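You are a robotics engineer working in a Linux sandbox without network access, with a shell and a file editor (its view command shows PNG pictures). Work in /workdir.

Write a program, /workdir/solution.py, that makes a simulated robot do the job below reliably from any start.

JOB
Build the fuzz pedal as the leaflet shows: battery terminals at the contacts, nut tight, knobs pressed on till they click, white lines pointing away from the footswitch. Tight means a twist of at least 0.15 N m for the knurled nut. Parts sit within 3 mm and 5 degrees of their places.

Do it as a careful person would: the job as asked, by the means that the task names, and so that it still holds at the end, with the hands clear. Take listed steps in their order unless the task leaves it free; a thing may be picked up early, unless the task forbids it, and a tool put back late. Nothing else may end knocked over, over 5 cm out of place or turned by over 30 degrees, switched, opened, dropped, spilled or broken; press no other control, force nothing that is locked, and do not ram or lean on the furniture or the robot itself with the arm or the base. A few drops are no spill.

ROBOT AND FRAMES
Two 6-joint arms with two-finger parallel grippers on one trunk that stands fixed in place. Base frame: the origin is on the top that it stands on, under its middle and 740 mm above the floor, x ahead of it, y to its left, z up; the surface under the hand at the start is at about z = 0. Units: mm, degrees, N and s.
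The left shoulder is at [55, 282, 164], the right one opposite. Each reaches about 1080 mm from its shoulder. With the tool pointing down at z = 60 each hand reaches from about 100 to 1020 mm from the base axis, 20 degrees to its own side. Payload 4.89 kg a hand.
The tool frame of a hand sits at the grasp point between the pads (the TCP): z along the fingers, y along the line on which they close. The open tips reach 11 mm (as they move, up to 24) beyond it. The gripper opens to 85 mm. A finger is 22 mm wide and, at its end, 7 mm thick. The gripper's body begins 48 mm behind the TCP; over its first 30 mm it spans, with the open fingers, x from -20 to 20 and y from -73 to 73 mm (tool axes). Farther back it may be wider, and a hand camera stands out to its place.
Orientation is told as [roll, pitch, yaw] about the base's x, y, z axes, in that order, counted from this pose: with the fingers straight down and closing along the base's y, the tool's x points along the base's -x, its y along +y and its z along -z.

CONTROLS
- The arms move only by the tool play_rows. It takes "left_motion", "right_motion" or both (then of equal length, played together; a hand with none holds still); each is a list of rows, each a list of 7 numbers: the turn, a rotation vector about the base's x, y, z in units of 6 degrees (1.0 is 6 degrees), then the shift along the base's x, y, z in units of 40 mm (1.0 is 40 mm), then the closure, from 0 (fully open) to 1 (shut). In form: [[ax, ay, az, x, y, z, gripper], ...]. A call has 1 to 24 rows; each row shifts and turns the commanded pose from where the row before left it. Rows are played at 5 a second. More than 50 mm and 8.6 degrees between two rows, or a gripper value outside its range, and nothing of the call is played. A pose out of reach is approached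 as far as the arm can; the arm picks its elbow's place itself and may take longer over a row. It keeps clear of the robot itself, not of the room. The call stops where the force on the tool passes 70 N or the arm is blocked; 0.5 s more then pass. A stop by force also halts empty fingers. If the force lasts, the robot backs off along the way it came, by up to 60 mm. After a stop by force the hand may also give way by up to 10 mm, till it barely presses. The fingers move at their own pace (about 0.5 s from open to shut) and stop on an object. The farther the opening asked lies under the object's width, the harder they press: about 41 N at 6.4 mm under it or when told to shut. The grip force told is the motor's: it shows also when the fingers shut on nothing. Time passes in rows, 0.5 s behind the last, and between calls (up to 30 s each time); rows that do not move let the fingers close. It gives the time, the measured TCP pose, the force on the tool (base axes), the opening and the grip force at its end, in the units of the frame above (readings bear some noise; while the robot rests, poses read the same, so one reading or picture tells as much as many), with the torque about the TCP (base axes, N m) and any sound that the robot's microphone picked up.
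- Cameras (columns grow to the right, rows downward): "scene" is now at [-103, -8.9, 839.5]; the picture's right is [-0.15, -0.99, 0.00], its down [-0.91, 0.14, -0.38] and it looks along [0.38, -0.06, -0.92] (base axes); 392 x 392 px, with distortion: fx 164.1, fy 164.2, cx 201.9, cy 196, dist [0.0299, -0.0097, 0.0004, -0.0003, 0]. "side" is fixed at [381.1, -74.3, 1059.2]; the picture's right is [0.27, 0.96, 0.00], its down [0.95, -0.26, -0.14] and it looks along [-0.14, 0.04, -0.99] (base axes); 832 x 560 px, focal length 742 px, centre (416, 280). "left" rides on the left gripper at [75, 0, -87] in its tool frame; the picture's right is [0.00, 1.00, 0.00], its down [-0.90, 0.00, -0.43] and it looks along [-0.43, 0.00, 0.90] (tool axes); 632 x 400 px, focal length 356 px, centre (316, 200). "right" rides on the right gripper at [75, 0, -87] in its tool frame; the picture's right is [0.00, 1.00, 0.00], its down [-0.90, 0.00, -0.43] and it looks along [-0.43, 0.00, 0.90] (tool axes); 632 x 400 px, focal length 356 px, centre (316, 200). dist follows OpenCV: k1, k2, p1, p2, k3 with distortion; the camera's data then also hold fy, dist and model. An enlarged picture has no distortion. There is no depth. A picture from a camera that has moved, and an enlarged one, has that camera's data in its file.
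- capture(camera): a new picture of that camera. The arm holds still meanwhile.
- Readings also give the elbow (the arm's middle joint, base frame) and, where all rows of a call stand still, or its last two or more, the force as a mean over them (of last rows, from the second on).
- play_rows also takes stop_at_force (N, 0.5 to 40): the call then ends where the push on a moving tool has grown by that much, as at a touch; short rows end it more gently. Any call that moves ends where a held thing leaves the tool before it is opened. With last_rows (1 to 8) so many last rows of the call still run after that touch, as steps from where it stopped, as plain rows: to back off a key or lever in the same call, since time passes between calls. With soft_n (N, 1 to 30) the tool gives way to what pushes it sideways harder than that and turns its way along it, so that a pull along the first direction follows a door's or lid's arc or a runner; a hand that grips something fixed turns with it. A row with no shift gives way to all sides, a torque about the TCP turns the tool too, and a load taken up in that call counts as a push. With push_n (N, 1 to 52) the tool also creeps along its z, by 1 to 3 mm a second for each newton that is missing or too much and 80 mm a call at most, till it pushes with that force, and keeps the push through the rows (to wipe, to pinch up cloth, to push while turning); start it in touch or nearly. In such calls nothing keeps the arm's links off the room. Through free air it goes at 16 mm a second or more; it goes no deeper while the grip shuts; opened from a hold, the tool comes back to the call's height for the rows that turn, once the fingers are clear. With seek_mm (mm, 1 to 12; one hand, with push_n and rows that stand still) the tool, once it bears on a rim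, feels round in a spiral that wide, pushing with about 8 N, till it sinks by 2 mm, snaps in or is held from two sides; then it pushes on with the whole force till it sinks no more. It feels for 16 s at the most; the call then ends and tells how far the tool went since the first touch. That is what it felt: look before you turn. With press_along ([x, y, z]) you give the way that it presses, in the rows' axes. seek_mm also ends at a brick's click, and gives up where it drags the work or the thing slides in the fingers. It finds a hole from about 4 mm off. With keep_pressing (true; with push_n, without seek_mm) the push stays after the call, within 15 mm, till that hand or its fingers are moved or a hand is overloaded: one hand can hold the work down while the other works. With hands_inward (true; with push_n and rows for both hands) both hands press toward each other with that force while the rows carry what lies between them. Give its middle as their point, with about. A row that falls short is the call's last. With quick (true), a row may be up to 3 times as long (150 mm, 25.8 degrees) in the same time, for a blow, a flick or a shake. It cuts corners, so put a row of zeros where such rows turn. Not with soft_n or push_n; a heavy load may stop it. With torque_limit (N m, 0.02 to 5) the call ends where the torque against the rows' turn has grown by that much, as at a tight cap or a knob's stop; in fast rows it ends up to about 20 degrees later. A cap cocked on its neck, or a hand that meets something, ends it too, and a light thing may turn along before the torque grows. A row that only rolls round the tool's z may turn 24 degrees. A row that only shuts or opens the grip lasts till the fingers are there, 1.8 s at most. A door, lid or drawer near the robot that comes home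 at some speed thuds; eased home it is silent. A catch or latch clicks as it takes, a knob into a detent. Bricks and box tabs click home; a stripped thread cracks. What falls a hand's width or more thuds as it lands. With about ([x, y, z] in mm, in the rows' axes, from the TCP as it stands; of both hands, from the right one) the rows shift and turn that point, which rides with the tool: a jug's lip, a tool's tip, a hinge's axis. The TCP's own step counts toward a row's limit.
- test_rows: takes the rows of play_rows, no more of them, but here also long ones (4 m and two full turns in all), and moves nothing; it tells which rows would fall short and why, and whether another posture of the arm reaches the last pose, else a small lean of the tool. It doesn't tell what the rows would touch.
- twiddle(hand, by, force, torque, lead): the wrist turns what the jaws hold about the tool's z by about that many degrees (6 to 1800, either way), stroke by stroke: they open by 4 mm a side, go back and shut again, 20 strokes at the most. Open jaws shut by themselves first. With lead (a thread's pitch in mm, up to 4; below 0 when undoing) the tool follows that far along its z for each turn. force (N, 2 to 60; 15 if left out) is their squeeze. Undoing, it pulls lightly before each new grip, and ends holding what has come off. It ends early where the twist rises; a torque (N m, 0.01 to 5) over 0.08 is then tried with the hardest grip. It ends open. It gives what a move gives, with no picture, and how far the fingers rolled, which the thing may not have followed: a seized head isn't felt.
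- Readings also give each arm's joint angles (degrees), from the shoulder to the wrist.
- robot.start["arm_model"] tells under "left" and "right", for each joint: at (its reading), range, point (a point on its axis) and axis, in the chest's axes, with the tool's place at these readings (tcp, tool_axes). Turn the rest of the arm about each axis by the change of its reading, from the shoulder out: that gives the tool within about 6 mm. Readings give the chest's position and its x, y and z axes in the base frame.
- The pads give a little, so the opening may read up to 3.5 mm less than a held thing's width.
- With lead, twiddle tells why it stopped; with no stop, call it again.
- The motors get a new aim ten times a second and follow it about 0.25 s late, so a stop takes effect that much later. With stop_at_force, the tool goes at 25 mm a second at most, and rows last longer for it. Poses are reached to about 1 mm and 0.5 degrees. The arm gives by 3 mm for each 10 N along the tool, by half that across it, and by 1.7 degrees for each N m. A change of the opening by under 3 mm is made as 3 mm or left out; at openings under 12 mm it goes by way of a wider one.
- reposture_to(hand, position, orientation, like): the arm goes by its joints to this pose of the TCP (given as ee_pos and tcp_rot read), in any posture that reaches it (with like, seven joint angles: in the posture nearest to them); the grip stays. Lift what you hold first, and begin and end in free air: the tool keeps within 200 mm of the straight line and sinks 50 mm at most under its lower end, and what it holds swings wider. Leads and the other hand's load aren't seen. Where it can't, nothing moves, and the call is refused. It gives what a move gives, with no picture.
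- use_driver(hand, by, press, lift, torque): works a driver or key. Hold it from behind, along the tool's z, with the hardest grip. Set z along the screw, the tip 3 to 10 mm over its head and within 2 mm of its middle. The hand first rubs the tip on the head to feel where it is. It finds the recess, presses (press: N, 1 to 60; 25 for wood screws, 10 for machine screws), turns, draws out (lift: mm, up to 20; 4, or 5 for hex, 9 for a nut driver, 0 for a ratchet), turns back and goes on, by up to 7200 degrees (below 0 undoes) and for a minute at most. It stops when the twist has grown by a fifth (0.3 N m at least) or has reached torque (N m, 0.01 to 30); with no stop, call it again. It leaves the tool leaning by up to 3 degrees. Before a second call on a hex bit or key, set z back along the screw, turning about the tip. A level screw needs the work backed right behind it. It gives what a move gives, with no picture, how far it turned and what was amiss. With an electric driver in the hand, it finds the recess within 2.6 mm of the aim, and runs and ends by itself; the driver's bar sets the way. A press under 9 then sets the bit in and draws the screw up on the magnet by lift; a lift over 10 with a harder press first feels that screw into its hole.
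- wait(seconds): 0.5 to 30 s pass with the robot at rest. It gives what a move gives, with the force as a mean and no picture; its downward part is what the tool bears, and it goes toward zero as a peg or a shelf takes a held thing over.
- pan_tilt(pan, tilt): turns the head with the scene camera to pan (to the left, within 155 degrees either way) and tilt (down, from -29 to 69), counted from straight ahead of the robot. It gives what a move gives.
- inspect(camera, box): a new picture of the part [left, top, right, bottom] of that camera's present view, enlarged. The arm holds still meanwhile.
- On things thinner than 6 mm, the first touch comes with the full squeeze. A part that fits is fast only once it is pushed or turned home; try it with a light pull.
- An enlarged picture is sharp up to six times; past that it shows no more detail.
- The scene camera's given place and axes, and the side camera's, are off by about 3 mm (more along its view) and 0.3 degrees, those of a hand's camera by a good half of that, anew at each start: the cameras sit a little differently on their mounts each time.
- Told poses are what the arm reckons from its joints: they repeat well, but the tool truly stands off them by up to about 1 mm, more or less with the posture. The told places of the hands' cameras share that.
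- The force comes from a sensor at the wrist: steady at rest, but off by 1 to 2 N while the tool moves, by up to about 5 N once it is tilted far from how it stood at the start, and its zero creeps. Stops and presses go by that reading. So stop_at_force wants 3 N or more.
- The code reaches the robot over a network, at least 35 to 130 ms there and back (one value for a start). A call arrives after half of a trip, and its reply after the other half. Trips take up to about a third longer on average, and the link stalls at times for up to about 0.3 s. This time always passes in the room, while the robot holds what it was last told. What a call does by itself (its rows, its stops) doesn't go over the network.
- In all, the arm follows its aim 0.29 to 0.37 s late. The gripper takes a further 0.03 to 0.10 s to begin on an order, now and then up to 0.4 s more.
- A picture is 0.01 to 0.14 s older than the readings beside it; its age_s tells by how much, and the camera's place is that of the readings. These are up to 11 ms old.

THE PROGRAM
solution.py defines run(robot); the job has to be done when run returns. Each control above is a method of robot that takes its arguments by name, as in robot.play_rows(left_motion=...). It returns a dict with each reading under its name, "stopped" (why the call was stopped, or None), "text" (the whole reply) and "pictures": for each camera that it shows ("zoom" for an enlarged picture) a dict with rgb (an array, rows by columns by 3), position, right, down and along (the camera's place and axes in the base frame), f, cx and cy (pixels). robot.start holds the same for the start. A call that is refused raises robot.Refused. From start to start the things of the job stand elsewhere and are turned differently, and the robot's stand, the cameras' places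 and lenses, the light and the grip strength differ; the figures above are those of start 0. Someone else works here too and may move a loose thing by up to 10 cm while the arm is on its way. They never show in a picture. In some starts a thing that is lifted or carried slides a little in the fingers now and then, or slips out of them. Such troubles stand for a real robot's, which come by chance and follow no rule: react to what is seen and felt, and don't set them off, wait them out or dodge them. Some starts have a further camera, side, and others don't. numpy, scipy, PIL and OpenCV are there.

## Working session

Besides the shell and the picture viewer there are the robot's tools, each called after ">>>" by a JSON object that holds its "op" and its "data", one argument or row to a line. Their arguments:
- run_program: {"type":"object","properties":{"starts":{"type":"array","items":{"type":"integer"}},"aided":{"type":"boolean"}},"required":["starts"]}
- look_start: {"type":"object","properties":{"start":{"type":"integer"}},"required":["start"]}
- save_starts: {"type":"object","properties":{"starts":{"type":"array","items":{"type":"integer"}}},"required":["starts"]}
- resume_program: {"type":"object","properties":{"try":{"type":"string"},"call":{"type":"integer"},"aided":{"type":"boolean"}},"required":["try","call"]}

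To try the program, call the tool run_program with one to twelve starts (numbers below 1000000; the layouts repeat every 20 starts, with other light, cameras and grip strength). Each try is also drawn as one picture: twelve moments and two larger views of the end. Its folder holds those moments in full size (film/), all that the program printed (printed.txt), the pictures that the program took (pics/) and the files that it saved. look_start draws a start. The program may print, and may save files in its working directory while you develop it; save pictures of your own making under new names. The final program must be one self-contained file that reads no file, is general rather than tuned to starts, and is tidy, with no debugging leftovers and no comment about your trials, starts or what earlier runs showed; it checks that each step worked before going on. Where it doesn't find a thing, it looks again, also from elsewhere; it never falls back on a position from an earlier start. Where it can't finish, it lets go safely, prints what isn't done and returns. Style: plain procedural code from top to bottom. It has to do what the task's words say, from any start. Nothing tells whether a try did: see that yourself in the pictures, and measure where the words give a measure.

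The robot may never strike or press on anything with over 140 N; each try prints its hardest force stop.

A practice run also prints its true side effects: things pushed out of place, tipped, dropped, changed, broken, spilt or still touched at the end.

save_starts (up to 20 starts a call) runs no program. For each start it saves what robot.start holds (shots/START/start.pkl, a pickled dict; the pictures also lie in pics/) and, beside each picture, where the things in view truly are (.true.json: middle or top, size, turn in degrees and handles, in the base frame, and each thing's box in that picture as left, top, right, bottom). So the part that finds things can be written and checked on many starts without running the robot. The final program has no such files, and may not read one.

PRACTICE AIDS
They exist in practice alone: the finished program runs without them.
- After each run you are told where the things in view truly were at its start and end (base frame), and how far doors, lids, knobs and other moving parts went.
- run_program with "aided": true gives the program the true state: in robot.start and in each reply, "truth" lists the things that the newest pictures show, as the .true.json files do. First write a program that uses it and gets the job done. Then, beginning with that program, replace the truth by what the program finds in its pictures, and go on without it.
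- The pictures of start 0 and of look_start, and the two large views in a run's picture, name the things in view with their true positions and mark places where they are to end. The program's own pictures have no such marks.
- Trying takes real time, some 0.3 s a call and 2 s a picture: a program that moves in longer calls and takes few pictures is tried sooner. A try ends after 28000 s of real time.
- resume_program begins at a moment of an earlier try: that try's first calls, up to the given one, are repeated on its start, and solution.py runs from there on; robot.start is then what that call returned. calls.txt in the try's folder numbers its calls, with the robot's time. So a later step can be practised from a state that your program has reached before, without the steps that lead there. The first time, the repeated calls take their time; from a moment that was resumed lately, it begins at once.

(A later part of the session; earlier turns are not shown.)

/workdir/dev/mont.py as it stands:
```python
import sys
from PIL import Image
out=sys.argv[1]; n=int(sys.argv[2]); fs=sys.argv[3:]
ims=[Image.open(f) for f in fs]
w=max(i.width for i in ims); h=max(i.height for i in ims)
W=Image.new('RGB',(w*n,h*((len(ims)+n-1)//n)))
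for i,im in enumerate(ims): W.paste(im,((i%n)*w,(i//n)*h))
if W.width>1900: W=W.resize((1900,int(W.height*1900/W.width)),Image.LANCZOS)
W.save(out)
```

```bash
cd /workdir && cat src/p5_task.py
```

```text
# ---------------------------------------------------------------------------------------------
# Picking up and putting down
# ---------------------------------------------------------------------------------------------

# The ways to take each part: the tool's pose in the part's frame, the part's width there, and how much worse that way is.
GRIPS = {
    "battery": [(tool_pose((0, 1.8, 27.1), yaw), 26.5, 0) for yaw in (90, -90)]
               + [(tool_pose((0, 0, 31.5), yaw), 51, 9) for yaw in (0, 180)],
    "board": [(tool_pose((0, 17, 35.5), yaw), 36, 0) for yaw in (90, -90)]
             + [(tool_pose((7.5 * s, 2, 35.5), yaw - 26.57 * s), 39.5, 3) for s in (-1, 1) for yaw in (0, 180)],
    "shell": [(tool_pose((0, y, 31), yaw), 58, abs(y) / 4) for y in (0, -20, 20) for yaw in (90, -90)],
    "nut": [(tool_pose((0, 0, 25.6), yaw), 23.5, 0) for yaw in range(0, 360, 20)],
    "knob": [(tool_pose((0, 0, 30.2), yaw), 17, 0) for yaw in range(0, 360, 15)],
}
HOVER = 70.0
SMALL = ("nut", "knob")


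def backed(tool, distance):
    return tool @ frame((0, 0, -distance))


def room_at(hand, part, tool, width):
    """The room for the arm and for the fingers on the way to this pose at the part."""
    return room(hand, [tool, backed(tool, 25), backed(tool, HOVER)], width, without=part)


def plans(part, goal, grips):
    """The ways to bring the part to that pose, the best first: hand, grip, the part's width and the jaws' opening.

    A grip counts for less if one like it has been tried on this part before.
    """
    found = []
    for hand in SIDE:
        for grip, width, worse in grips:
            pick, place = part["pose"] @ grip, goal @ grip
            tried = sum(max(0.25, 1 - gap(grip, other)[1] / 90) for by, other in part["tried"] if by == hand)
            if tried > 3.5 or tilt_of(place @ DOWN) > 50:
                continue
            arm_place, bench_place = room_at(hand, part, place, width + 6)
            if arm_place < 0 or bench_place < 0:
                continue
            for slack in (20, 12, 6):
                arm_pick, bench_pick = room_at(hand, part, pick, width + slack)
                if arm_pick < -30 or (arm_pick >= 0 and bench_pick > 3):
                    break
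            if arm_pick >= 0 and bench_pick > -3:
                roll = max(abs(posture(hand, tool)["roll"]) for tool in (pick, place))
                lean = sum(tilt_of(tool @ DOWN) ** 2 for tool in (pick, place))
                merit = (min(arm_pick, arm_place, 30) / 3 + 2 * min(bench_pick, 4) + min(bench_place, 4) + slack / 4
                         - worse - 5 * tried - max(roll - 100, 0) / 20 - lean / 500 - 6 * (hand != state["hand"]))
                found.append((merit, hand, grip, width, width + slack))
    return [plan[1:] for plan in sorted(found, key=lambda plan: -plan[0])]


def work_with(hand):
    """Makes that hand the working one: the other is folded away, and its camera is calibrated once."""
    if hand != state["hand"]:
        set_width(state["hand"], OPEN)
        if not park(state["hand"]):
            return False
        state["hand"] = hand
    if state["lens"][hand] is LENS:
        set_width(hand, OPEN)
        return any(travel(hand, tool) and calibrate(hand) for tool in OVERVIEWS[::SIDE[hand]])
    return True


def holds(hand):
    return reading(hand, "width") > 8


def let_go(hand, opening):
    """Opens the jaws. The part that they held then counts as missing."""
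    if state["held"]:
        state["held"]["in_hand"], state["held"] = None, None
    set_width(hand, opening)


def pick_up(hand, part, grip, width, opening):
    """Takes the part, looking again on the way down, and measures how it sits in the hand."""
    planned = part["pose"]
    part["tried"].append((hand, grip))
    set_width(hand, opening)
    if not travel(hand, backed(planned @ grip, HOVER), then=[planned @ grip]) or not still_there(hand, part):
        return False
    if np.any(np.greater(gap(planned, part["pose"]), (6, 12))):
        return False
    aimed = part["pose"]
    down = (move(hand, backed(aimed @ grip, 45)) and move(hand, backed(aimed @ grip, 30), 5, stop_at_force=6)
            and move(hand, aimed @ grip, 3, stop_at_force=6))
    if down and still_there(hand, part) and gap(aimed, part["pose"])[0] < 2.5:
        set_width(hand, 0)
        if abs(reading(hand, "width") - width) < 4.5:
            pose = examine(hand, part, [part["pose"]], leeway_of(part), grid(3, 1, LEVEL))
            if pose is not None:
                part["pose"], part["in_hand"], state["held"] = None, inv(measured(hand)) @ pose, part
                move(hand, raised(state["aim"][hand], 12), 4)
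                return True
        set_width(hand, opening)
    move(hand, backed(state["aim"][hand], HOVER))
    return False


def leeway_aloft(part):
    """How a held or mounted part may sit otherwise than thought. One picture tells no more than a small one's height."""
    return (0.1, 0.1, 3, 0.1, 0.1, 4) if part["name"] in SMALL else (1, 1, 3, 2, 2, 3)


def check_hold(hand):
    """Whether the part is still in the hand. If it has slid in the fingers, its pose there is corrected."""
    part, tool = state["held"], measured(hand)
    if not holds(hand):
        return False
    if part["name"] in SMALL:
        poses = [tool @ part["in_hand"] @ frame(yaw=yaw) for yaw in TURNS[part["name"]]]
    else:
        poses = [tool @ frame(part["in_hand"][:3, 3], turn=(0, lean, 0)) @ frame(turn=turn_of(part["in_hand"]))
                 for lean in (0, -4, 4, -8, 8)]
    pose = examine(hand, part, poses, leeway_aloft(part), grid(8, 1, [tool[:3, 2]]))
    if pose is not None and np.any(np.greater(gap(tool @ part["in_hand"], pose), (1.2, 1.5))):
        part["in_hand"] = inv(tool) @ pose
    return pose is not None


def push_down(hand, force, poses, **options):
    """Presses with that force through the poses, then eases off. It gives the readings under the push."""
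    play(hand, poses, give=10, push_n=force, press_along=[0, 0, -1], **options)
    pressed = state["reading"]
    state["aim"][hand] = raised(measured(hand), -0.4 * max(reading(hand, "contact_force")[2], 0))
    play(hand, [raised(measured(hand), 0.3)], give=10)
    return pressed


def rise(hand, height):
    """Lifts the tool off what it has touched."""
    move(hand, raised(state["aim"][hand], height), give=10)
    state["aim"][hand] = measured(hand)


def free_spots():
    """Places on the bench that both hands reach, those with most room around them first."""
    spots = grid(90, 30, LEVEL) + (300, 0, 0)
    points = np.vstack([things(), state["leaflets"].data[::7]])
    spare = cKDTree(points[:, :2]).query(spots[:, :2])[0]
    return spots[np.argsort(-spare)][:4]


def set_down(hand, depth):
    """Lowers the held part by that much at most, till it stands on something, and lets go of it."""
    part = state["held"]
    if holds(hand):
        move(hand, raised(state["aim"][hand], -depth), 2, stop_at_force=4, give=10)
    if holds(hand):
        pose = measured(hand) @ part["in_hand"]
        part["pose"] = frame((*pose[:2, 3], 0), yaw_of(pose)) if tilt_of(pose) < 12 else None
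    let_go(hand, min(max(reading(hand, "width") + 16, 40), OPEN))
    rise(hand, HOVER)


def put_down(hand, goal):
    """Sets the held part down on the bench at that pose."""
    tool = goal @ inv(state["held"]["in_hand"])
    if travel(hand, raised(tool, 16), then=[tool]):
        set_down(hand, 22)


def put_aside(hand):
    """Frees the hand by setting its part down at a free spot."""
    if state["held"] and not holds(hand):
        rise(hand, 35)
        let_go(hand, OPEN)
    for spot in free_spots():
        for turn in (0, 60, -60):
            if state["held"]:
                put_down(hand, frame(spot, yaw_of(measured(hand) @ state["held"]["in_hand"]) + turn))


def leaning(grips):
    """The grips, also with the tool leaning about its fingertips and raised so that their lower corner stays as high."""
    found = []
    for grip, width, worse in grips:
        tips = frame((0, 0, tip_reach(width)))
        found += [(grip @ tips @ frame((0, 0, -11 * abs(np.sin(np.radians(lean)))), turn=(0, lean, 0)) @ inv(tips), width, worse)
                  for lean in (0, -13, 13, -25, 25)]
    return found


def righting(part):
    """For a part that has fallen over: the grips across it, and how it may lie once it is turned up about their line.

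    It is turned far enough to fall the rest of the way. One that lies upside down comes to lie on its side.
    """
    pose = part["pose"]
    points = apply(pose, part["skin"])
    middle = (points.min(0) + points.max(0)) / 2
    axis, turns = (np.cross(pose[:3, 2], UP), [70]) if tilt_of(pose) < 135 else (pose[:3, 1], [70, -70])
    width, yaw = np.ptp(points @ axis), np.degrees(np.arctan2(-axis[0], axis[1]))
    grips = [(inv(pose) @ tool_pose((*middle[:2], 2 + tip_reach(width)), yaw + half), width, half / 30) for half in (0, 180)]
    return grips, [resting(part, turn_of(frame(turn=turn * axis) @ pose)) for turn in turns]


def shift_part(part, yaw):
    """Brings a part to a free spot, turned as near to that yaw as a hand can. One that has fallen over is turned up."""
    grips, lies = GRIPS[part["name"]], [np.eye(4)]
    if toppled(part["pose"]):
        grips, lies = righting(part)
        lies.append(resting(part, turn_of(part["pose"])))
    goals = [frame(spot, yaw + turn) @ lie for lie in lies for spot in free_spots() for turn in (0, 45, -45, 90, -90, 135, -135, 180)]
    for goal in goals:
        for hand, *grip in plans(part, goal, leaning(grips))[:1]:
            if work_with(hand) and pick_up(hand, part, *grip):
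                put_down(hand, goal)
                put_aside(hand)
                part["tried"].clear()
            return


# ---------------------------------------------------------------------------------------------
# The pedal
# ---------------------------------------------------------------------------------------------

STEPS = [("battery", frame((0, 19, 5.6))), ("board", frame((0, 21, 24.6))), ("shell", frame((0, 0, 5.6))),
         ("nut", frame((0, SWITCH_Y, 38.6))), *[("knob", frame((x, y + 21, 41.3))) for x, y in POTS]]

# How far above its seat a part is still clear of the pedal, and how far above it comes to rest before it is fastened.
HEIGHTS = {"battery": (14, 0), "board": (10, 0), "shell": (57, 0), "nut": (24, 5.3), "knob": (17, 0.8)}
NUT_GAP, NUT_PUSH = 18.0, 53.0


def mount(part, seat):
    """Counts the part as a piece of the pedal on that seat, or as missing if seat is None."""
    part["pose"], part["seat"] = None, seat
    solids, patch = SHAPES["chassis"], PATCHES["chassis"]
    for name in ("battery", "board", "shell", "nut", "knob"):
        for piece in state["parts"]:
            if piece["name"] == name and piece["seat"] is not None:
                if name == "shell":
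                    solids = [s for s in solids if s["mid"][2] + s["half"][2] > 39]
                if name in ("board", "shell"):
                    patch = (*piece["patch"][:2], apply(piece["seat"], piece["patch"][2]))
                solids = solids + shifted(piece["solids"], piece["seat"][:3, 3])
    state["pedal"].update(solids=solids, skin=skin(solids), patch=patch)


def see_pedal(hand, tool):
    """Measures the pedal's pose with the hand turned as given, after finding it again if it has been moved."""
    pedal = state["pedal"]
    return any(locate("chassis") and travel(hand, vantage(hand, pedal, tool)) and still_there(hand, pedal) for _ in range(3))


def level_lens(hand, tool):
    """Once for each hand, corrects the height of its camera, which the fingers tell poorly, by the pedal's size in a picture."""
    pedal = state["pedal"]
    if hand not in state["levelled"] and travel(hand, vantage(hand, pedal, tool)) and still_there(hand, pedal):
        pose = examine(hand, pedal, [pedal["pose"]], (3, 3, 3, 0.02, 0.02, 3))
        if pose is not None:
            state["lens"][hand] = raised(state["lens"][hand], pose[2, 3])
            state["levelled"].add(hand)
    return pedal["pose"] is not None


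def confirm_pedal(hand):
    """Whether the pedal is seen in its place from close by. Its pose is refined if so."""
    pedal = state["pedal"]
    pose = examine(hand, pedal, [pedal["pose"]], (0.3, 0.3, 0.02, 0.02, 0.02, 0.3), grid(2, 1, LEVEL))
    pedal["pose"] = pedal["pose"] if pose is None else pose
    return pose is not None


def put_on(hand, seat):
    """Lowers the held part onto its seat and lets go of it there. If it catches on the way, it is eased in with a soft hand."""
    part, pedal = state["held"], state["pedal"]
    clear, rest = HEIGHTS[part["name"]]

    def seated_tool(miss=(0, 0)):
        return pedal["pose"] @ seat @ frame((*miss, 0)) @ inv(part["in_hand"])

    for attempt, miss in enumerate(((0, 0), (0, 0), (0.8, 0), (-0.8, 0), (0, 0.8), (0, -0.8))):
        if attempt < 2 and not (see_pedal(hand, seated_tool()) and check_hold(hand)):
            return False
        if not travel(hand, raised(seated_tool(), clear + 6), then=[seated_tool()]) or not check_hold(hand):
            return False
        if not confirm_pedal(hand) and attempt == 0:
            continue
        tool = seated_tool(miss)
        move(hand, raised(tool, clear))
        touched = not move(hand, raised(tool, -4), 1.5, stop_at_force=4, give=10)
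        if touched and holds(hand) and 2.5 < measured(hand)[2, 3] - tool[2, 3] - rest < 10:
            push_down(hand, 8, [state["aim"][hand]] * 10, soft_n=1)
        if not holds(hand):
            return False
        if touched and measured(hand)[2, 3] - tool[2, 3] - rest < (8 if part["name"] in SMALL else 2.5):
            if part["name"] not in SMALL:
                push_down(hand, 10, [state["aim"][hand]] * 6)
            let_go(hand, reading(hand, "width") + 8)
            rise(hand, 35)
            set_width(hand, OPEN)
            return True
        rise(hand, tool[2, 3] + clear + 6 - state["aim"][hand][2, 3])
    return False


def sits(hand, part, seat, turn_allowed):
    """Whether the part is seen to sit on that seat. It then counts as a piece of the pedal, and else as loose."""
    mount(part, seat)
    found = see_pedal(hand, state["aim"][hand])
    mount(part, None)
    if not found:
        return False
    place = state["pedal"]["pose"] @ seat
    poses = [place @ frame(yaw=yaw) for yaw in TURNS.get(part["name"], [0])]
    shifts = grid(3, 1, [UP] if part["name"] in SMALL else np.eye(3))
    part["pose"] = examine(hand, part, poses, leeway_aloft(part), shifts)
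    if part["pose"] is None:
        return False
    off = inv(place) @ part["pose"]
    if norm(off[:2, 3]) > 2.5 or abs(off[2, 3]) > 2.5 or tilt_of(off) > 4.5 or abs(yaw_of(off)) > turn_allowed:
        return False
    mount(part, seat)
    return True


def on_nut(seat, yaw, height):
    """The tool's pose with its fingertips on top of the nut, when that stands so high above its seat."""
    return tool_pose(apply(state["pedal"]["pose"] @ seat, (0, 0, height + 9.2 + tip_reach(NUT_GAP))), yaw)


def free_turn(hand, seat):
    """The yaws, in clockwise order, of the widest turn that the hand can make on the nut."""
    arm = posture(hand, on_nut(seat, 0, 0))
    widest, stretch = [], []
    for yaw in np.arange(150, -151, -10) + (arm["heading"] if arm else 0):
        clear = room(hand, [on_nut(seat, yaw, 0), on_nut(seat, yaw, 30)], NUT_GAP)[0] > 2
        stretch = stretch + [yaw] if clear else []
        widest = max(widest, stretch, key=len)
    return widest[:29]


def over_nut(hand, nut, seat, yaw, height):
    """Measures the pedal anew and brings the fingertips to just above the nut."""
    mount(nut, raised(seat, height))
    rise(hand, 25)
    set_width(hand, NUT_GAP)
    for attempt in range(3):
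        if see_pedal(hand, on_nut(seat, yaw, height)) and travel(hand, on_nut(seat, yaw, 22)) and (confirm_pedal(hand) or attempt):
            if move(hand, on_nut(seat, yaw, 18)) and move(hand, on_nut(seat, yaw, height + 3), 3, stop_at_force=4):
                return True
    return False


def run_down(hand, nut, seat, yaws):
    """Spins the nut down its thread, stroke by stroke, till it bears on the shell."""
    sweep, height = yaws[0] - yaws[-1], HEIGHTS["nut"][1]
    angles = np.linspace(0, sweep, int(sweep / 14.01) + 2)[1:]
    for stroke in range(int(4000 / sweep)):
        if stroke % 3 == 0 and not over_nut(hand, nut, seat, yaws[0], height):
            return False
        move(hand, on_nut(seat, yaws[0], height + 3))
        start = state["aim"][hand]
        pressed = push_down(hand, 23, [start] * 4 + [start @ frame(yaw=angle) for angle in angles], torque_limit=0.1)
        height = np.clip(pressed[hand + "_ee_pos"][2] - on_nut(seat, 0, 0)[2, 3], 0, HEIGHTS["nut"][1])
        rise(hand, 4)
        if pressed["stopped"] and height < 1.8:
            return True
    return False


def twist_hard(hand, seat, yaw, inward):
    """One slow stroke under a hard push. It gives the twists that the nut bore, less the friction from that push.

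    The arm's own spring makes the push. It would also carry the tool outward, so the tool is drawn inward as much.
    """
    move(hand, on_nut(seat, yaw, 3))
    depth, steady, twists = 12.0, True, []
    for _ in range(2):
        pressed = frame(depth * (0.24 * inward - UP)) @ on_nut(seat, yaw, 0)
        steady = steady and play(hand, glide(hand, state["aim"][hand], pressed, 2) + [pressed] * 2, give=30)
        depth = min(depth * NUT_PUSH / max(reading(hand, "contact_force")[2], 1), 24)
    for angles in np.split(np.arange(2, 50, 2), [12, 16, 20]):
        steady = steady and play(hand, [pressed @ frame(yaw=angle) for angle in angles], give=30)
        twists += [reading(hand, "ft_torque")[2] - 0.003 * reading(hand, "contact_force")[2]] if steady else []
    move(hand, on_nut(seat, yaw_of(measured(hand) @ DOWN), 3), 12, give=10)
    return twists


def tighten(hand, nut, seat):
    """Screws the nut down and tight with the two fingertips pressed on its top, either side of the button.

    The push holds the pedal still, and lets the fingers twist harder than a grip on the nut's rim would.
    """
    yaws = free_turn(hand, seat)
    if len(yaws) < 6 or not run_down(hand, nut, seat, yaws):
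        return False
    inward = np.r_[(60, 420 * SIDE[hand]) - on_nut(seat, 0, 0)[:2, 3], 0]
    inward /= norm(inward)
    yaw = max(yaws[:-5], key=lambda yaw: abs(frame(yaw=yaw - 20)[:3, 0] @ inward))
    good = 0
    for stroke in range(9):
        if stroke % 3 == 0:
            if not over_nut(hand, nut, seat, yaw, 0):
                return False
            set_width(hand, NUT_GAP - 4.2)
        good += max(twist_hard(hand, seat, yaw, inward), default=0) > 0.17
        if good == 2:
            break
    set_width(hand, NUT_GAP)
    rise(hand, 30)
    set_width(hand, OPEN)
    return good > 0


def press_on(hand, knob, seat):
    """Presses the knob down with the shut fingers till it clicks."""
    top = apply(state["pedal"]["pose"] @ seat, (0, 0, 16.5 + tip_reach(0)))
    above, clicks = tool_pose(top + 4 * UP, yaw_of(state["aim"][hand] @ DOWN)), state["clicks"]
    set_width(hand, 0)
    if travel(hand, raised(above, 14)) and move(hand, above, 3, stop_at_force=4):
        for force in (24, 32, 42):
            if state["clicks"] == clicks:
                push_down(hand, force, [state["aim"][hand]] * 10)
    rise(hand, 30)
    set_width(hand, OPEN)
    return state["clicks"] > clicks


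def bring(name, seat):
    """One try to lay a part of that name on its seat. It gives the part that it went for, and whether that sits there."""
    goal, grips = state["pedal"]["pose"] @ seat, GRIPS[name]
    if all(min(room_at(hand, None, goal @ grip, width + 6)) < 0 for hand in SIDE for grip, width, _ in grips):
        grips = leaning(grips)
    ways = [(part, plan) for part in locate(name) if not toppled(part["pose"]) for plan in plans(part, goal, grips)[:1]]
    if not ways:
        part = min(locate(name), key=lambda part: len(part["tried"]))
        shift_part(part, yaw_of(goal))
        return part, False
    part, (hand, grip, *jaws) = min(ways, key=lambda way: (way[0]["pose"][2, 3] < 20, way[1][0] != state["hand"],
                                                           gap(way[0]["pose"], goal)[0]))
    if not (work_with(hand) and level_lens(hand, goal @ grip) and pick_up(hand, part, grip, *jaws)):
        return part, False
    if not put_on(hand, seat):
        kept = holds(hand)
        put_aside(hand)
        if kept:
            return part, False
    return part, sits(hand, part, raised(seat, HEIGHTS[name][1]), {"nut": 180, "knob": 2.5}.get(name, 4))


def install(name, seat):
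    """Brings a part of that name onto its seat and fastens it. A try that fails is followed by a new look and another."""
    for _ in range(12):
        if state["held"] or not locate(name) or not locate("chassis") or not locate(name):
            return False
        part, placed_well = bring(name, seat)
        if placed_well:
            fasten = {"nut": tighten, "knob": press_on}.get(name)
            return fasten is None or (fasten(state["hand"], part, seat)
                                      and sits(state["hand"], part, seat, 180 if name == "nut" else 5))
        if part["pose"] is None:
            survey(state["hand"])
    return False


def begin(robot):
    """Lifts both hands clear of the leaflets, folds the right one away and surveys the bench with the left."""
    parts = [new_part(name) for name in (*PATCHES, "knob", "knob")]
    state.update(robot=robot, reading=robot.start, optics=robot.start["pictures"], hand="right", held=None, clicks=0,
                 parts=parts, pedal=parts[list(PATCHES).index("chassis")], clutter=np.zeros((0, 3)),
                 leaflets=cKDTree([(2000, 0, 0)]), lens=dict.fromkeys(SIDE, LENS), levelled=set(),
                 width=dict.fromkeys(SIDE, OPEN))
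    state["aim"] = {hand: measured(hand) for hand in SIDE}
    for hand, tool in list(state["aim"].items()):
        move(hand, raised(tool, max(0, 345 - tool[2, 3])))
    if not work_with("left"):
        return False
    survey("left")
    return True


def finish(hand):
    """Sets down whatever is still held, and takes the hand up and away."""
    if state["held"]:
        put_aside(hand)
    if state["held"]:
        set_down(hand, state["aim"][hand][2, 3] - 20)
    if not travel(hand, OVERVIEWS[2]):
        rise(hand, max(0, 160 - state["aim"][hand][2, 3]))


def run(robot):
    left_to_do = list(STEPS)
    try:
        if begin(robot):
            while left_to_do and install(*left_to_do[0]):
                left_to_do.pop(0)
    except robot.Refused as refusal:
        print("The robot refused a call:", refusal)
    finish(state["hand"])
    print("Not done: " + ", ".join(name for name, _ in left_to_do) + "." if left_to_do else "The pedal is built.")
```

```bash
cd /workdir && cat dev/replay.py dev/topl.py dev/x5.py dev/trace.py dev/brief.sh dev/sum.sh dev/sub.py build.sh; ls runs | tail -30
```

```text
exec(open('dev/data.py').read())
import re
def rv(run,n):
    z=np.load('runs/%s/v%03d.npz'%(run,n)); view,extra=pickle.loads(z['meta'].tobytes()); view['tone']=z['tone'].astype(np.float32)/15.8; view['rgb']=np.clip(view['tone']**2-4,0,255)
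    return view,extra
def exams(run,name=''):
    for l in open('runs/%s/trace.txt'%run):
        m=re.search(r'(exam|lie) (\w+) .*?\((\S+) (\S+) (\S+)\|(\S+) t(\S+)\).* v(\d+)( err \[(.*)\] (\S+) tt(\S+))?',l)
        if m and name in m[2]:
            p=np.array([float(m[i]) for i in (3,4,5,6,7)])
            t=None if not m[9] else np.r_[p[:3]-np.array(m[10].split(),float),p[3]-float(m[11]),float(m[12])]
            yield int(m[8]),m[1],p,t
exec(open('dev/replay.py').read())
from multiprocessing import Pool
def sets():
    S=[]
    for run in sorted(glob.glob('runs/033*')):
        for f in sorted(glob.glob(run+'/v*.npz')):
            z=np.load(f); e=pickle.loads(z['meta'].tobytes())[1]
            if e and e[0]=='data':
                if e[3]==0 or not S or S[-1][1]['centre']!=e[2]['centre']: S.append((e[1],e[2],[]))
                S[-1][2].append((run[5:],int(f[-7:-4])))
    return S
def crop(v,c,solids,pose,txt,S=220):
    u0=pixels(v,c); s=v['f']/norm(v['camera'][:3,3]-c); k=S/(40*s)
    M=np.array([[k,0,S/2-k*u0[0]],[0,k,S/2-k*u0[1]]]); im=np.clip((v['rgb']/255)**.7*255,0,255).astype(np.uint8); im=cv2.warpAffine(im,M,(S,S),flags=cv2.INTER_CUBIC)
    if pose is not None:
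      for u in pixels(v,outline(v,solids,pose)[0]): cv2.circle(im,tuple(np.round((u*k+M[:,2])*16).astype(int).tolist()),14,(0,255,255),-1,cv2.LINE_AA,4)
    cv2.putText(im,txt,(4,14),0,.45,(255,255,0),1); return im


def truth_now(name):
    return [(q['centre'],q['yaw'],q['tilt']) for q in TR['truth'] or [] if NAMES.get(q['name'])==name]
def topple(part):
    """dev: turn a part away from upright by one step"""
    for _ in range(4):
        if part['pose'] is None: survey(state['hand'])
        if part['pose'] is None: return False
        pose=part['pose']; points=apply(pose,part['skin']); middle=(points.min(0)+points.max(0))/2
        axis,turns=(pose[:3,1],[70,-70]) if tilt_of(pose)<45 else (np.cross(pose[:3,2],UP),[-70])
        width,yaw=np.ptp(points@axis),np.degrees(np.arctan2(-axis[0],axis[1]))
        grips=[(inv(pose)@tool_pose((*middle[:2],2+tip_reach(width)),yaw+half),width,0) for half in (0,180)]
        lies=[resting(part,turn_of(frame(turn=t*axis)@pose)) for t in turns]
        for goal in [frame(s,t)@l for s in free_spots() for l in lies for t in range(0,360,45)]:
            pl=plans(part,goal,leaning(grips))[:1]
            if pl: break
        hand,*grip=pl[0]
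        if work_with(hand) and pick_up(hand,part,*grip):
            put_down(hand,goal); part['tried'].clear(); return True
def recover(part):
    n=0
    for n in range(7):
        if part['pose'] is None: survey(state['hand'])
        if part['pose'] is None: print('lost',part['name']); return
        if toppled(part['pose']): shift_part(part,0); continue
        hand=state['hand']
        if travel(hand,vantage(hand,part,tool_pose((0,0,100),0))) and still_there(hand,part) and not toppled(part['pose']): break
    print('recovered',part['name'],n,ps(part['pose']),vs_truth(part['name'],part['pose']))
def run(robot):
    begin(robot)
    for name,times in (('battery',1),('nut',1),('knob',1),('knob',2),('battery',2)):
        part=locate(name)[0]; log('#### topple',name,times)
        for _ in range(times): topple(part)
        log('#### recover'); recover(part)
    print('calls',TR['calls'])


# ---- dev tracing
import pickle, time, sys, traceback
np.set_printoptions(precision=2,suppress=True,linewidth=170)
NAMES={'pedal chassis':'chassis','block battery':'battery','circuit board':'board','pedal shell':'shell','knurled nut':'nut','pointer knob':'knob'}
TR=dict(f=open('trace.txt','w'),n=0,calls=0,depth=0,truth=None,fit=None)
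def ps(p): return 'None' if p is None else "(%.1f %.1f %.1f|%.1f t%.1f)"%(*p[:3,3],yaw_of(p),tilt_of(p))
def log(*a):
    TR['f'].write('%d %s%s\n'%(TR['calls'],' '*TR['depth'],' '.join(map(str,a)))); TR['f'].flush()
def overlay(view,solids,pose,tag,extra=None):
    TR['n']+=1
    im=np.clip((np.clip(view['tone']**2-4,0,255)/255)**.7*255,0,255).astype(np.uint8)
    if pose is not None:
        for u,v in pixels(view,outline(view,solids,pose)[0]): cv2.circle(im,(int(round(u*16)),int(round(v*16))),12,(0,255,255),-1,cv2.LINE_AA,4)
    cv2.putText(im,'%03d %s'%(TR['n'],tag),(4,16),0,.55,(255,255,0),1)
    cv2.imwrite('v%03d.jpg'%TR['n'],im[:,:,::-1])
    np.savez_compressed('v%03d.npz'%TR['n'],tone=np.clip(view['tone']*15.8,0,255).round().astype(np.uint8),meta=np.frombuffer(pickle.dumps((dict(view,tone=None),extra)),np.uint8))
    return 'v%03d'%TR['n']
_call=call
def call(control,**a):
    r=_call(control,**a); TR['calls']+=1
    if r.get('truth'):
        TR['truth']=r['truth']; d={q['name']:q for q in r['truth']}; n,c=d.get('knurled nut'),d.get('pedal shell')
        if n and c and 40<n['centre'][2]<50:
            rel=wrap(n['yaw']-d.get('pedal chassis',c)['yaw']); TR.setdefault('placed',rel); TR['nut']='nut past placed %.0f'%wrap(TR['placed']-rel)
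    if control=='play_rows':
        h='left' if 'left_motion' in a else 'right'; opts={k:v for k,v in a.items() if 'motion' not in k}
        t=' | '.join(l for l in r['text'].split('\n') if l.startswith('heard'))
        if opts or r['stopped'] or t or r[h+'_contact_force'][2]>8 or len(a[h+'_motion'])==1 and not any(a[h+'_motion'][0][:6]):
            log('.',h[0],len(a[h+'_motion']),*['%s=%s'%(k[:4],v) for k,v in opts.items()],ps(measured(h)@DOWN),'F',r[h+'_contact_force'],'Tz',r[h+'_ft_torque'][2],'w',r[h+'_width'],r[h+'_gripper_force'],('STOP '+str(r['stopped'])[:60]) if r['stopped'] else '',t)
    return r
_look=look
def look(hand,around=None):
    v=_look(hand,around); TR['view']=v
    if around is None: log('whole',overlay(v,None,None,'whole'))
    return v
_fit=fit
def fit(*a,**k):
    r=_fit(*a,**k); TR.setdefault('fits',[]).append(r); return r
_search=search
def search(*a,**k):
    r=_search(*a,**k); TR.setdefault('scores',[]).append(r[0][0]); return r
def vs_truth(name,pose):
    T=[q for q in TR['truth'] or [] if NAMES.get(q['name'])==name]
    if not T or pose is None: return ''
    mid=apply(pose,(0,1.25*(name=='battery'),{'chassis':29,'battery':8.75,'board':14.6,'shell':16.5,'nut':4.5,'knob':8.25}[name]))
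    q=min(T,key=lambda q:norm(q['centre']-mid)); return 'err %s %.1f tt%s'%((mid-q['centre']).round(1),wrap(yaw_of(pose)-q['yaw']),q['tilt'])
_lie=lie_of
def lie_of(view,part,place,reach,lie):
    r=_lie(view,part,place,reach,lie)
    if toppled(lie) and r[0]<0.55: return r
    log('lie',part['name'],'%.2f'%r[0],ps(r[1]),overlay(view,solids_of(part,r[1]),r[1],'lie %s %.2f'%(part['name'],r[0]),('lie',part,place,reach,on_bench())),vs_truth(part['name'],r[1])); return r
_examine=examine
def examine(hand,part,poses,leeway,shifts=STILL):
    TR['fits']=[]; TR['scores']=[]; r=_examine(hand,part,poses,leeway,shifts); (p,sh),TR['score']=max(zip(TR['fits'],TR['scores'][1:]),key=lambda a:a[0][1]+a[1]); p=p if r is None else r
    log('exam',part['name'],'share %.2f score %.2f'%(sh,TR['score']),ps(p),'n%d'%len(outline(TR['view'],part['solids'],p,neighbours(part,p))[0]),'held' if part is state['held'] else '','moved %.1f %.1f'%gap(p,poses[0]),'FAIL' if r is None else '',overlay(TR['view'],solids_of(part,p),p,'%s %.2f %.2f'%(part['name'],sh,TR['score']),('exam',part,poses,leeway,shifts,on_bench())),vs_truth(part['name'],p)); return r
def brief(x):
    if isinstance(x,dict): return x.get('name','{}')
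    if isinstance(x,np.ndarray): return ps(x if x[2,2]>0 else x@DOWN) if x.shape==(4,4) else str(x)
    if isinstance(x,list): return str(np.round(x,2)) if x and isinstance(x[0],float) else '[%d]'%len(x)
    return str(x)[:30]
def traced(name,quiet=False):
    f=globals()[name]
    def g(*a,**k):
        if not quiet: log('>',name,*map(brief,a),'t=%.0f'%state.get('reading',{}).get('clock',0)); TR['depth']+=1
        r=f(*a,**k)
        if not quiet: TR['depth']-=1
        if r is False or (not quiet and r is not None and r is not True): log('<',name,*(map(brief,a) if quiet else ()),'=',brief(r))
        return r
    globals()[name]=g
for n in 'level_lens twist_hard install survey pick_up put_on put_aside shift_part put_down sits tighten press_on'.split(): traced(n)
for n in 'travel park calibrate check_hold work_with in_reach over_nut run_down see_pedal'.split(): traced(n,True)
_run=run
def run(robot):
    t0=time.time()
    try: _run(robot); log('END'); print(TR.get('nut'))
    except Exception: traceback.print_exc(file=TR['f']); TR['f'].flush(); raise
    print('calls',TR['calls'],'clock %.0f cpu %.0f real %.0f'%(state['reading']['clock'],time.process_time(),time.time()-t0))
#!/bin/bash
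# compact trace: only best lies of the named part, exams, steps
grep -E "####|lie $2 0\.[4-9]|exam $2|> |< |STOP|heard" $1/trace.txt | sed -e 's/share //' -e 's/score //' -e 's/ n[0-9]* / /' -e 's/moved [0-9. ]* \([Fv]\)/\1/' | cut -c1-125
#!/bin/bash
# summary of the troubles in traces
for d in "$@"; do echo "== $d"; grep -E "FAIL|False|shift_part|put_aside|> survey|Error|passed|twist_hard =" $d/trace.txt | cut -c1-140 | head -${N:-25}; done
def sub(f,a,b):
    f='/workdir/src/'+[x for x in __import__('os').listdir('/workdir/src') if x.startswith(f)][0] if len(f)==2 else f
    s=open(f).read(); assert s.count(a)==1,(f,s.count(a),a); open(f,'w').write(s.replace(a,b))
def cut(f,a,b,new):
    f='/workdir/src/'+[x for x in __import__('os').listdir('/workdir/src') if x.startswith(f)][0] if len(f)==2 else f
    s=open(f).read(); i=s.index(a); j=s.index(b,i+1) if b else len(s); open(f,'w').write(s[:i]+new+s[j:])
#!/bin/bash
cd /workdir; cat src/p[1-9]*.py "$@" > solution.py; python3 -m py_compile solution.py && wc -l solution.py
024_start42
025_start41
026_start41
027_start41
028_start43
028_start44
028_start45
028_start46
028_start47
028_start48
029_start46
030_start43
031_start49
031_start50
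031_start51
031_start52
031_start53
031_start54
031_start55
031_start56
031_start57
031_start58
031_start59
031_start68
032_start40
032_start43
033_start41
033_start45
033_start50
033_start54
```

```bash
cd /workdir && python3 dev/mont.py /tmp/m1.png 3 runs/031_start49/v004.jpg runs/031_start56/v003.jpg runs/031_start52/v025.jpg && ls -la /tmp/m1.png
```

```text
-rw-r--r-- 1 agent agent 435919 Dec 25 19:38 /tmp/m1.png
```

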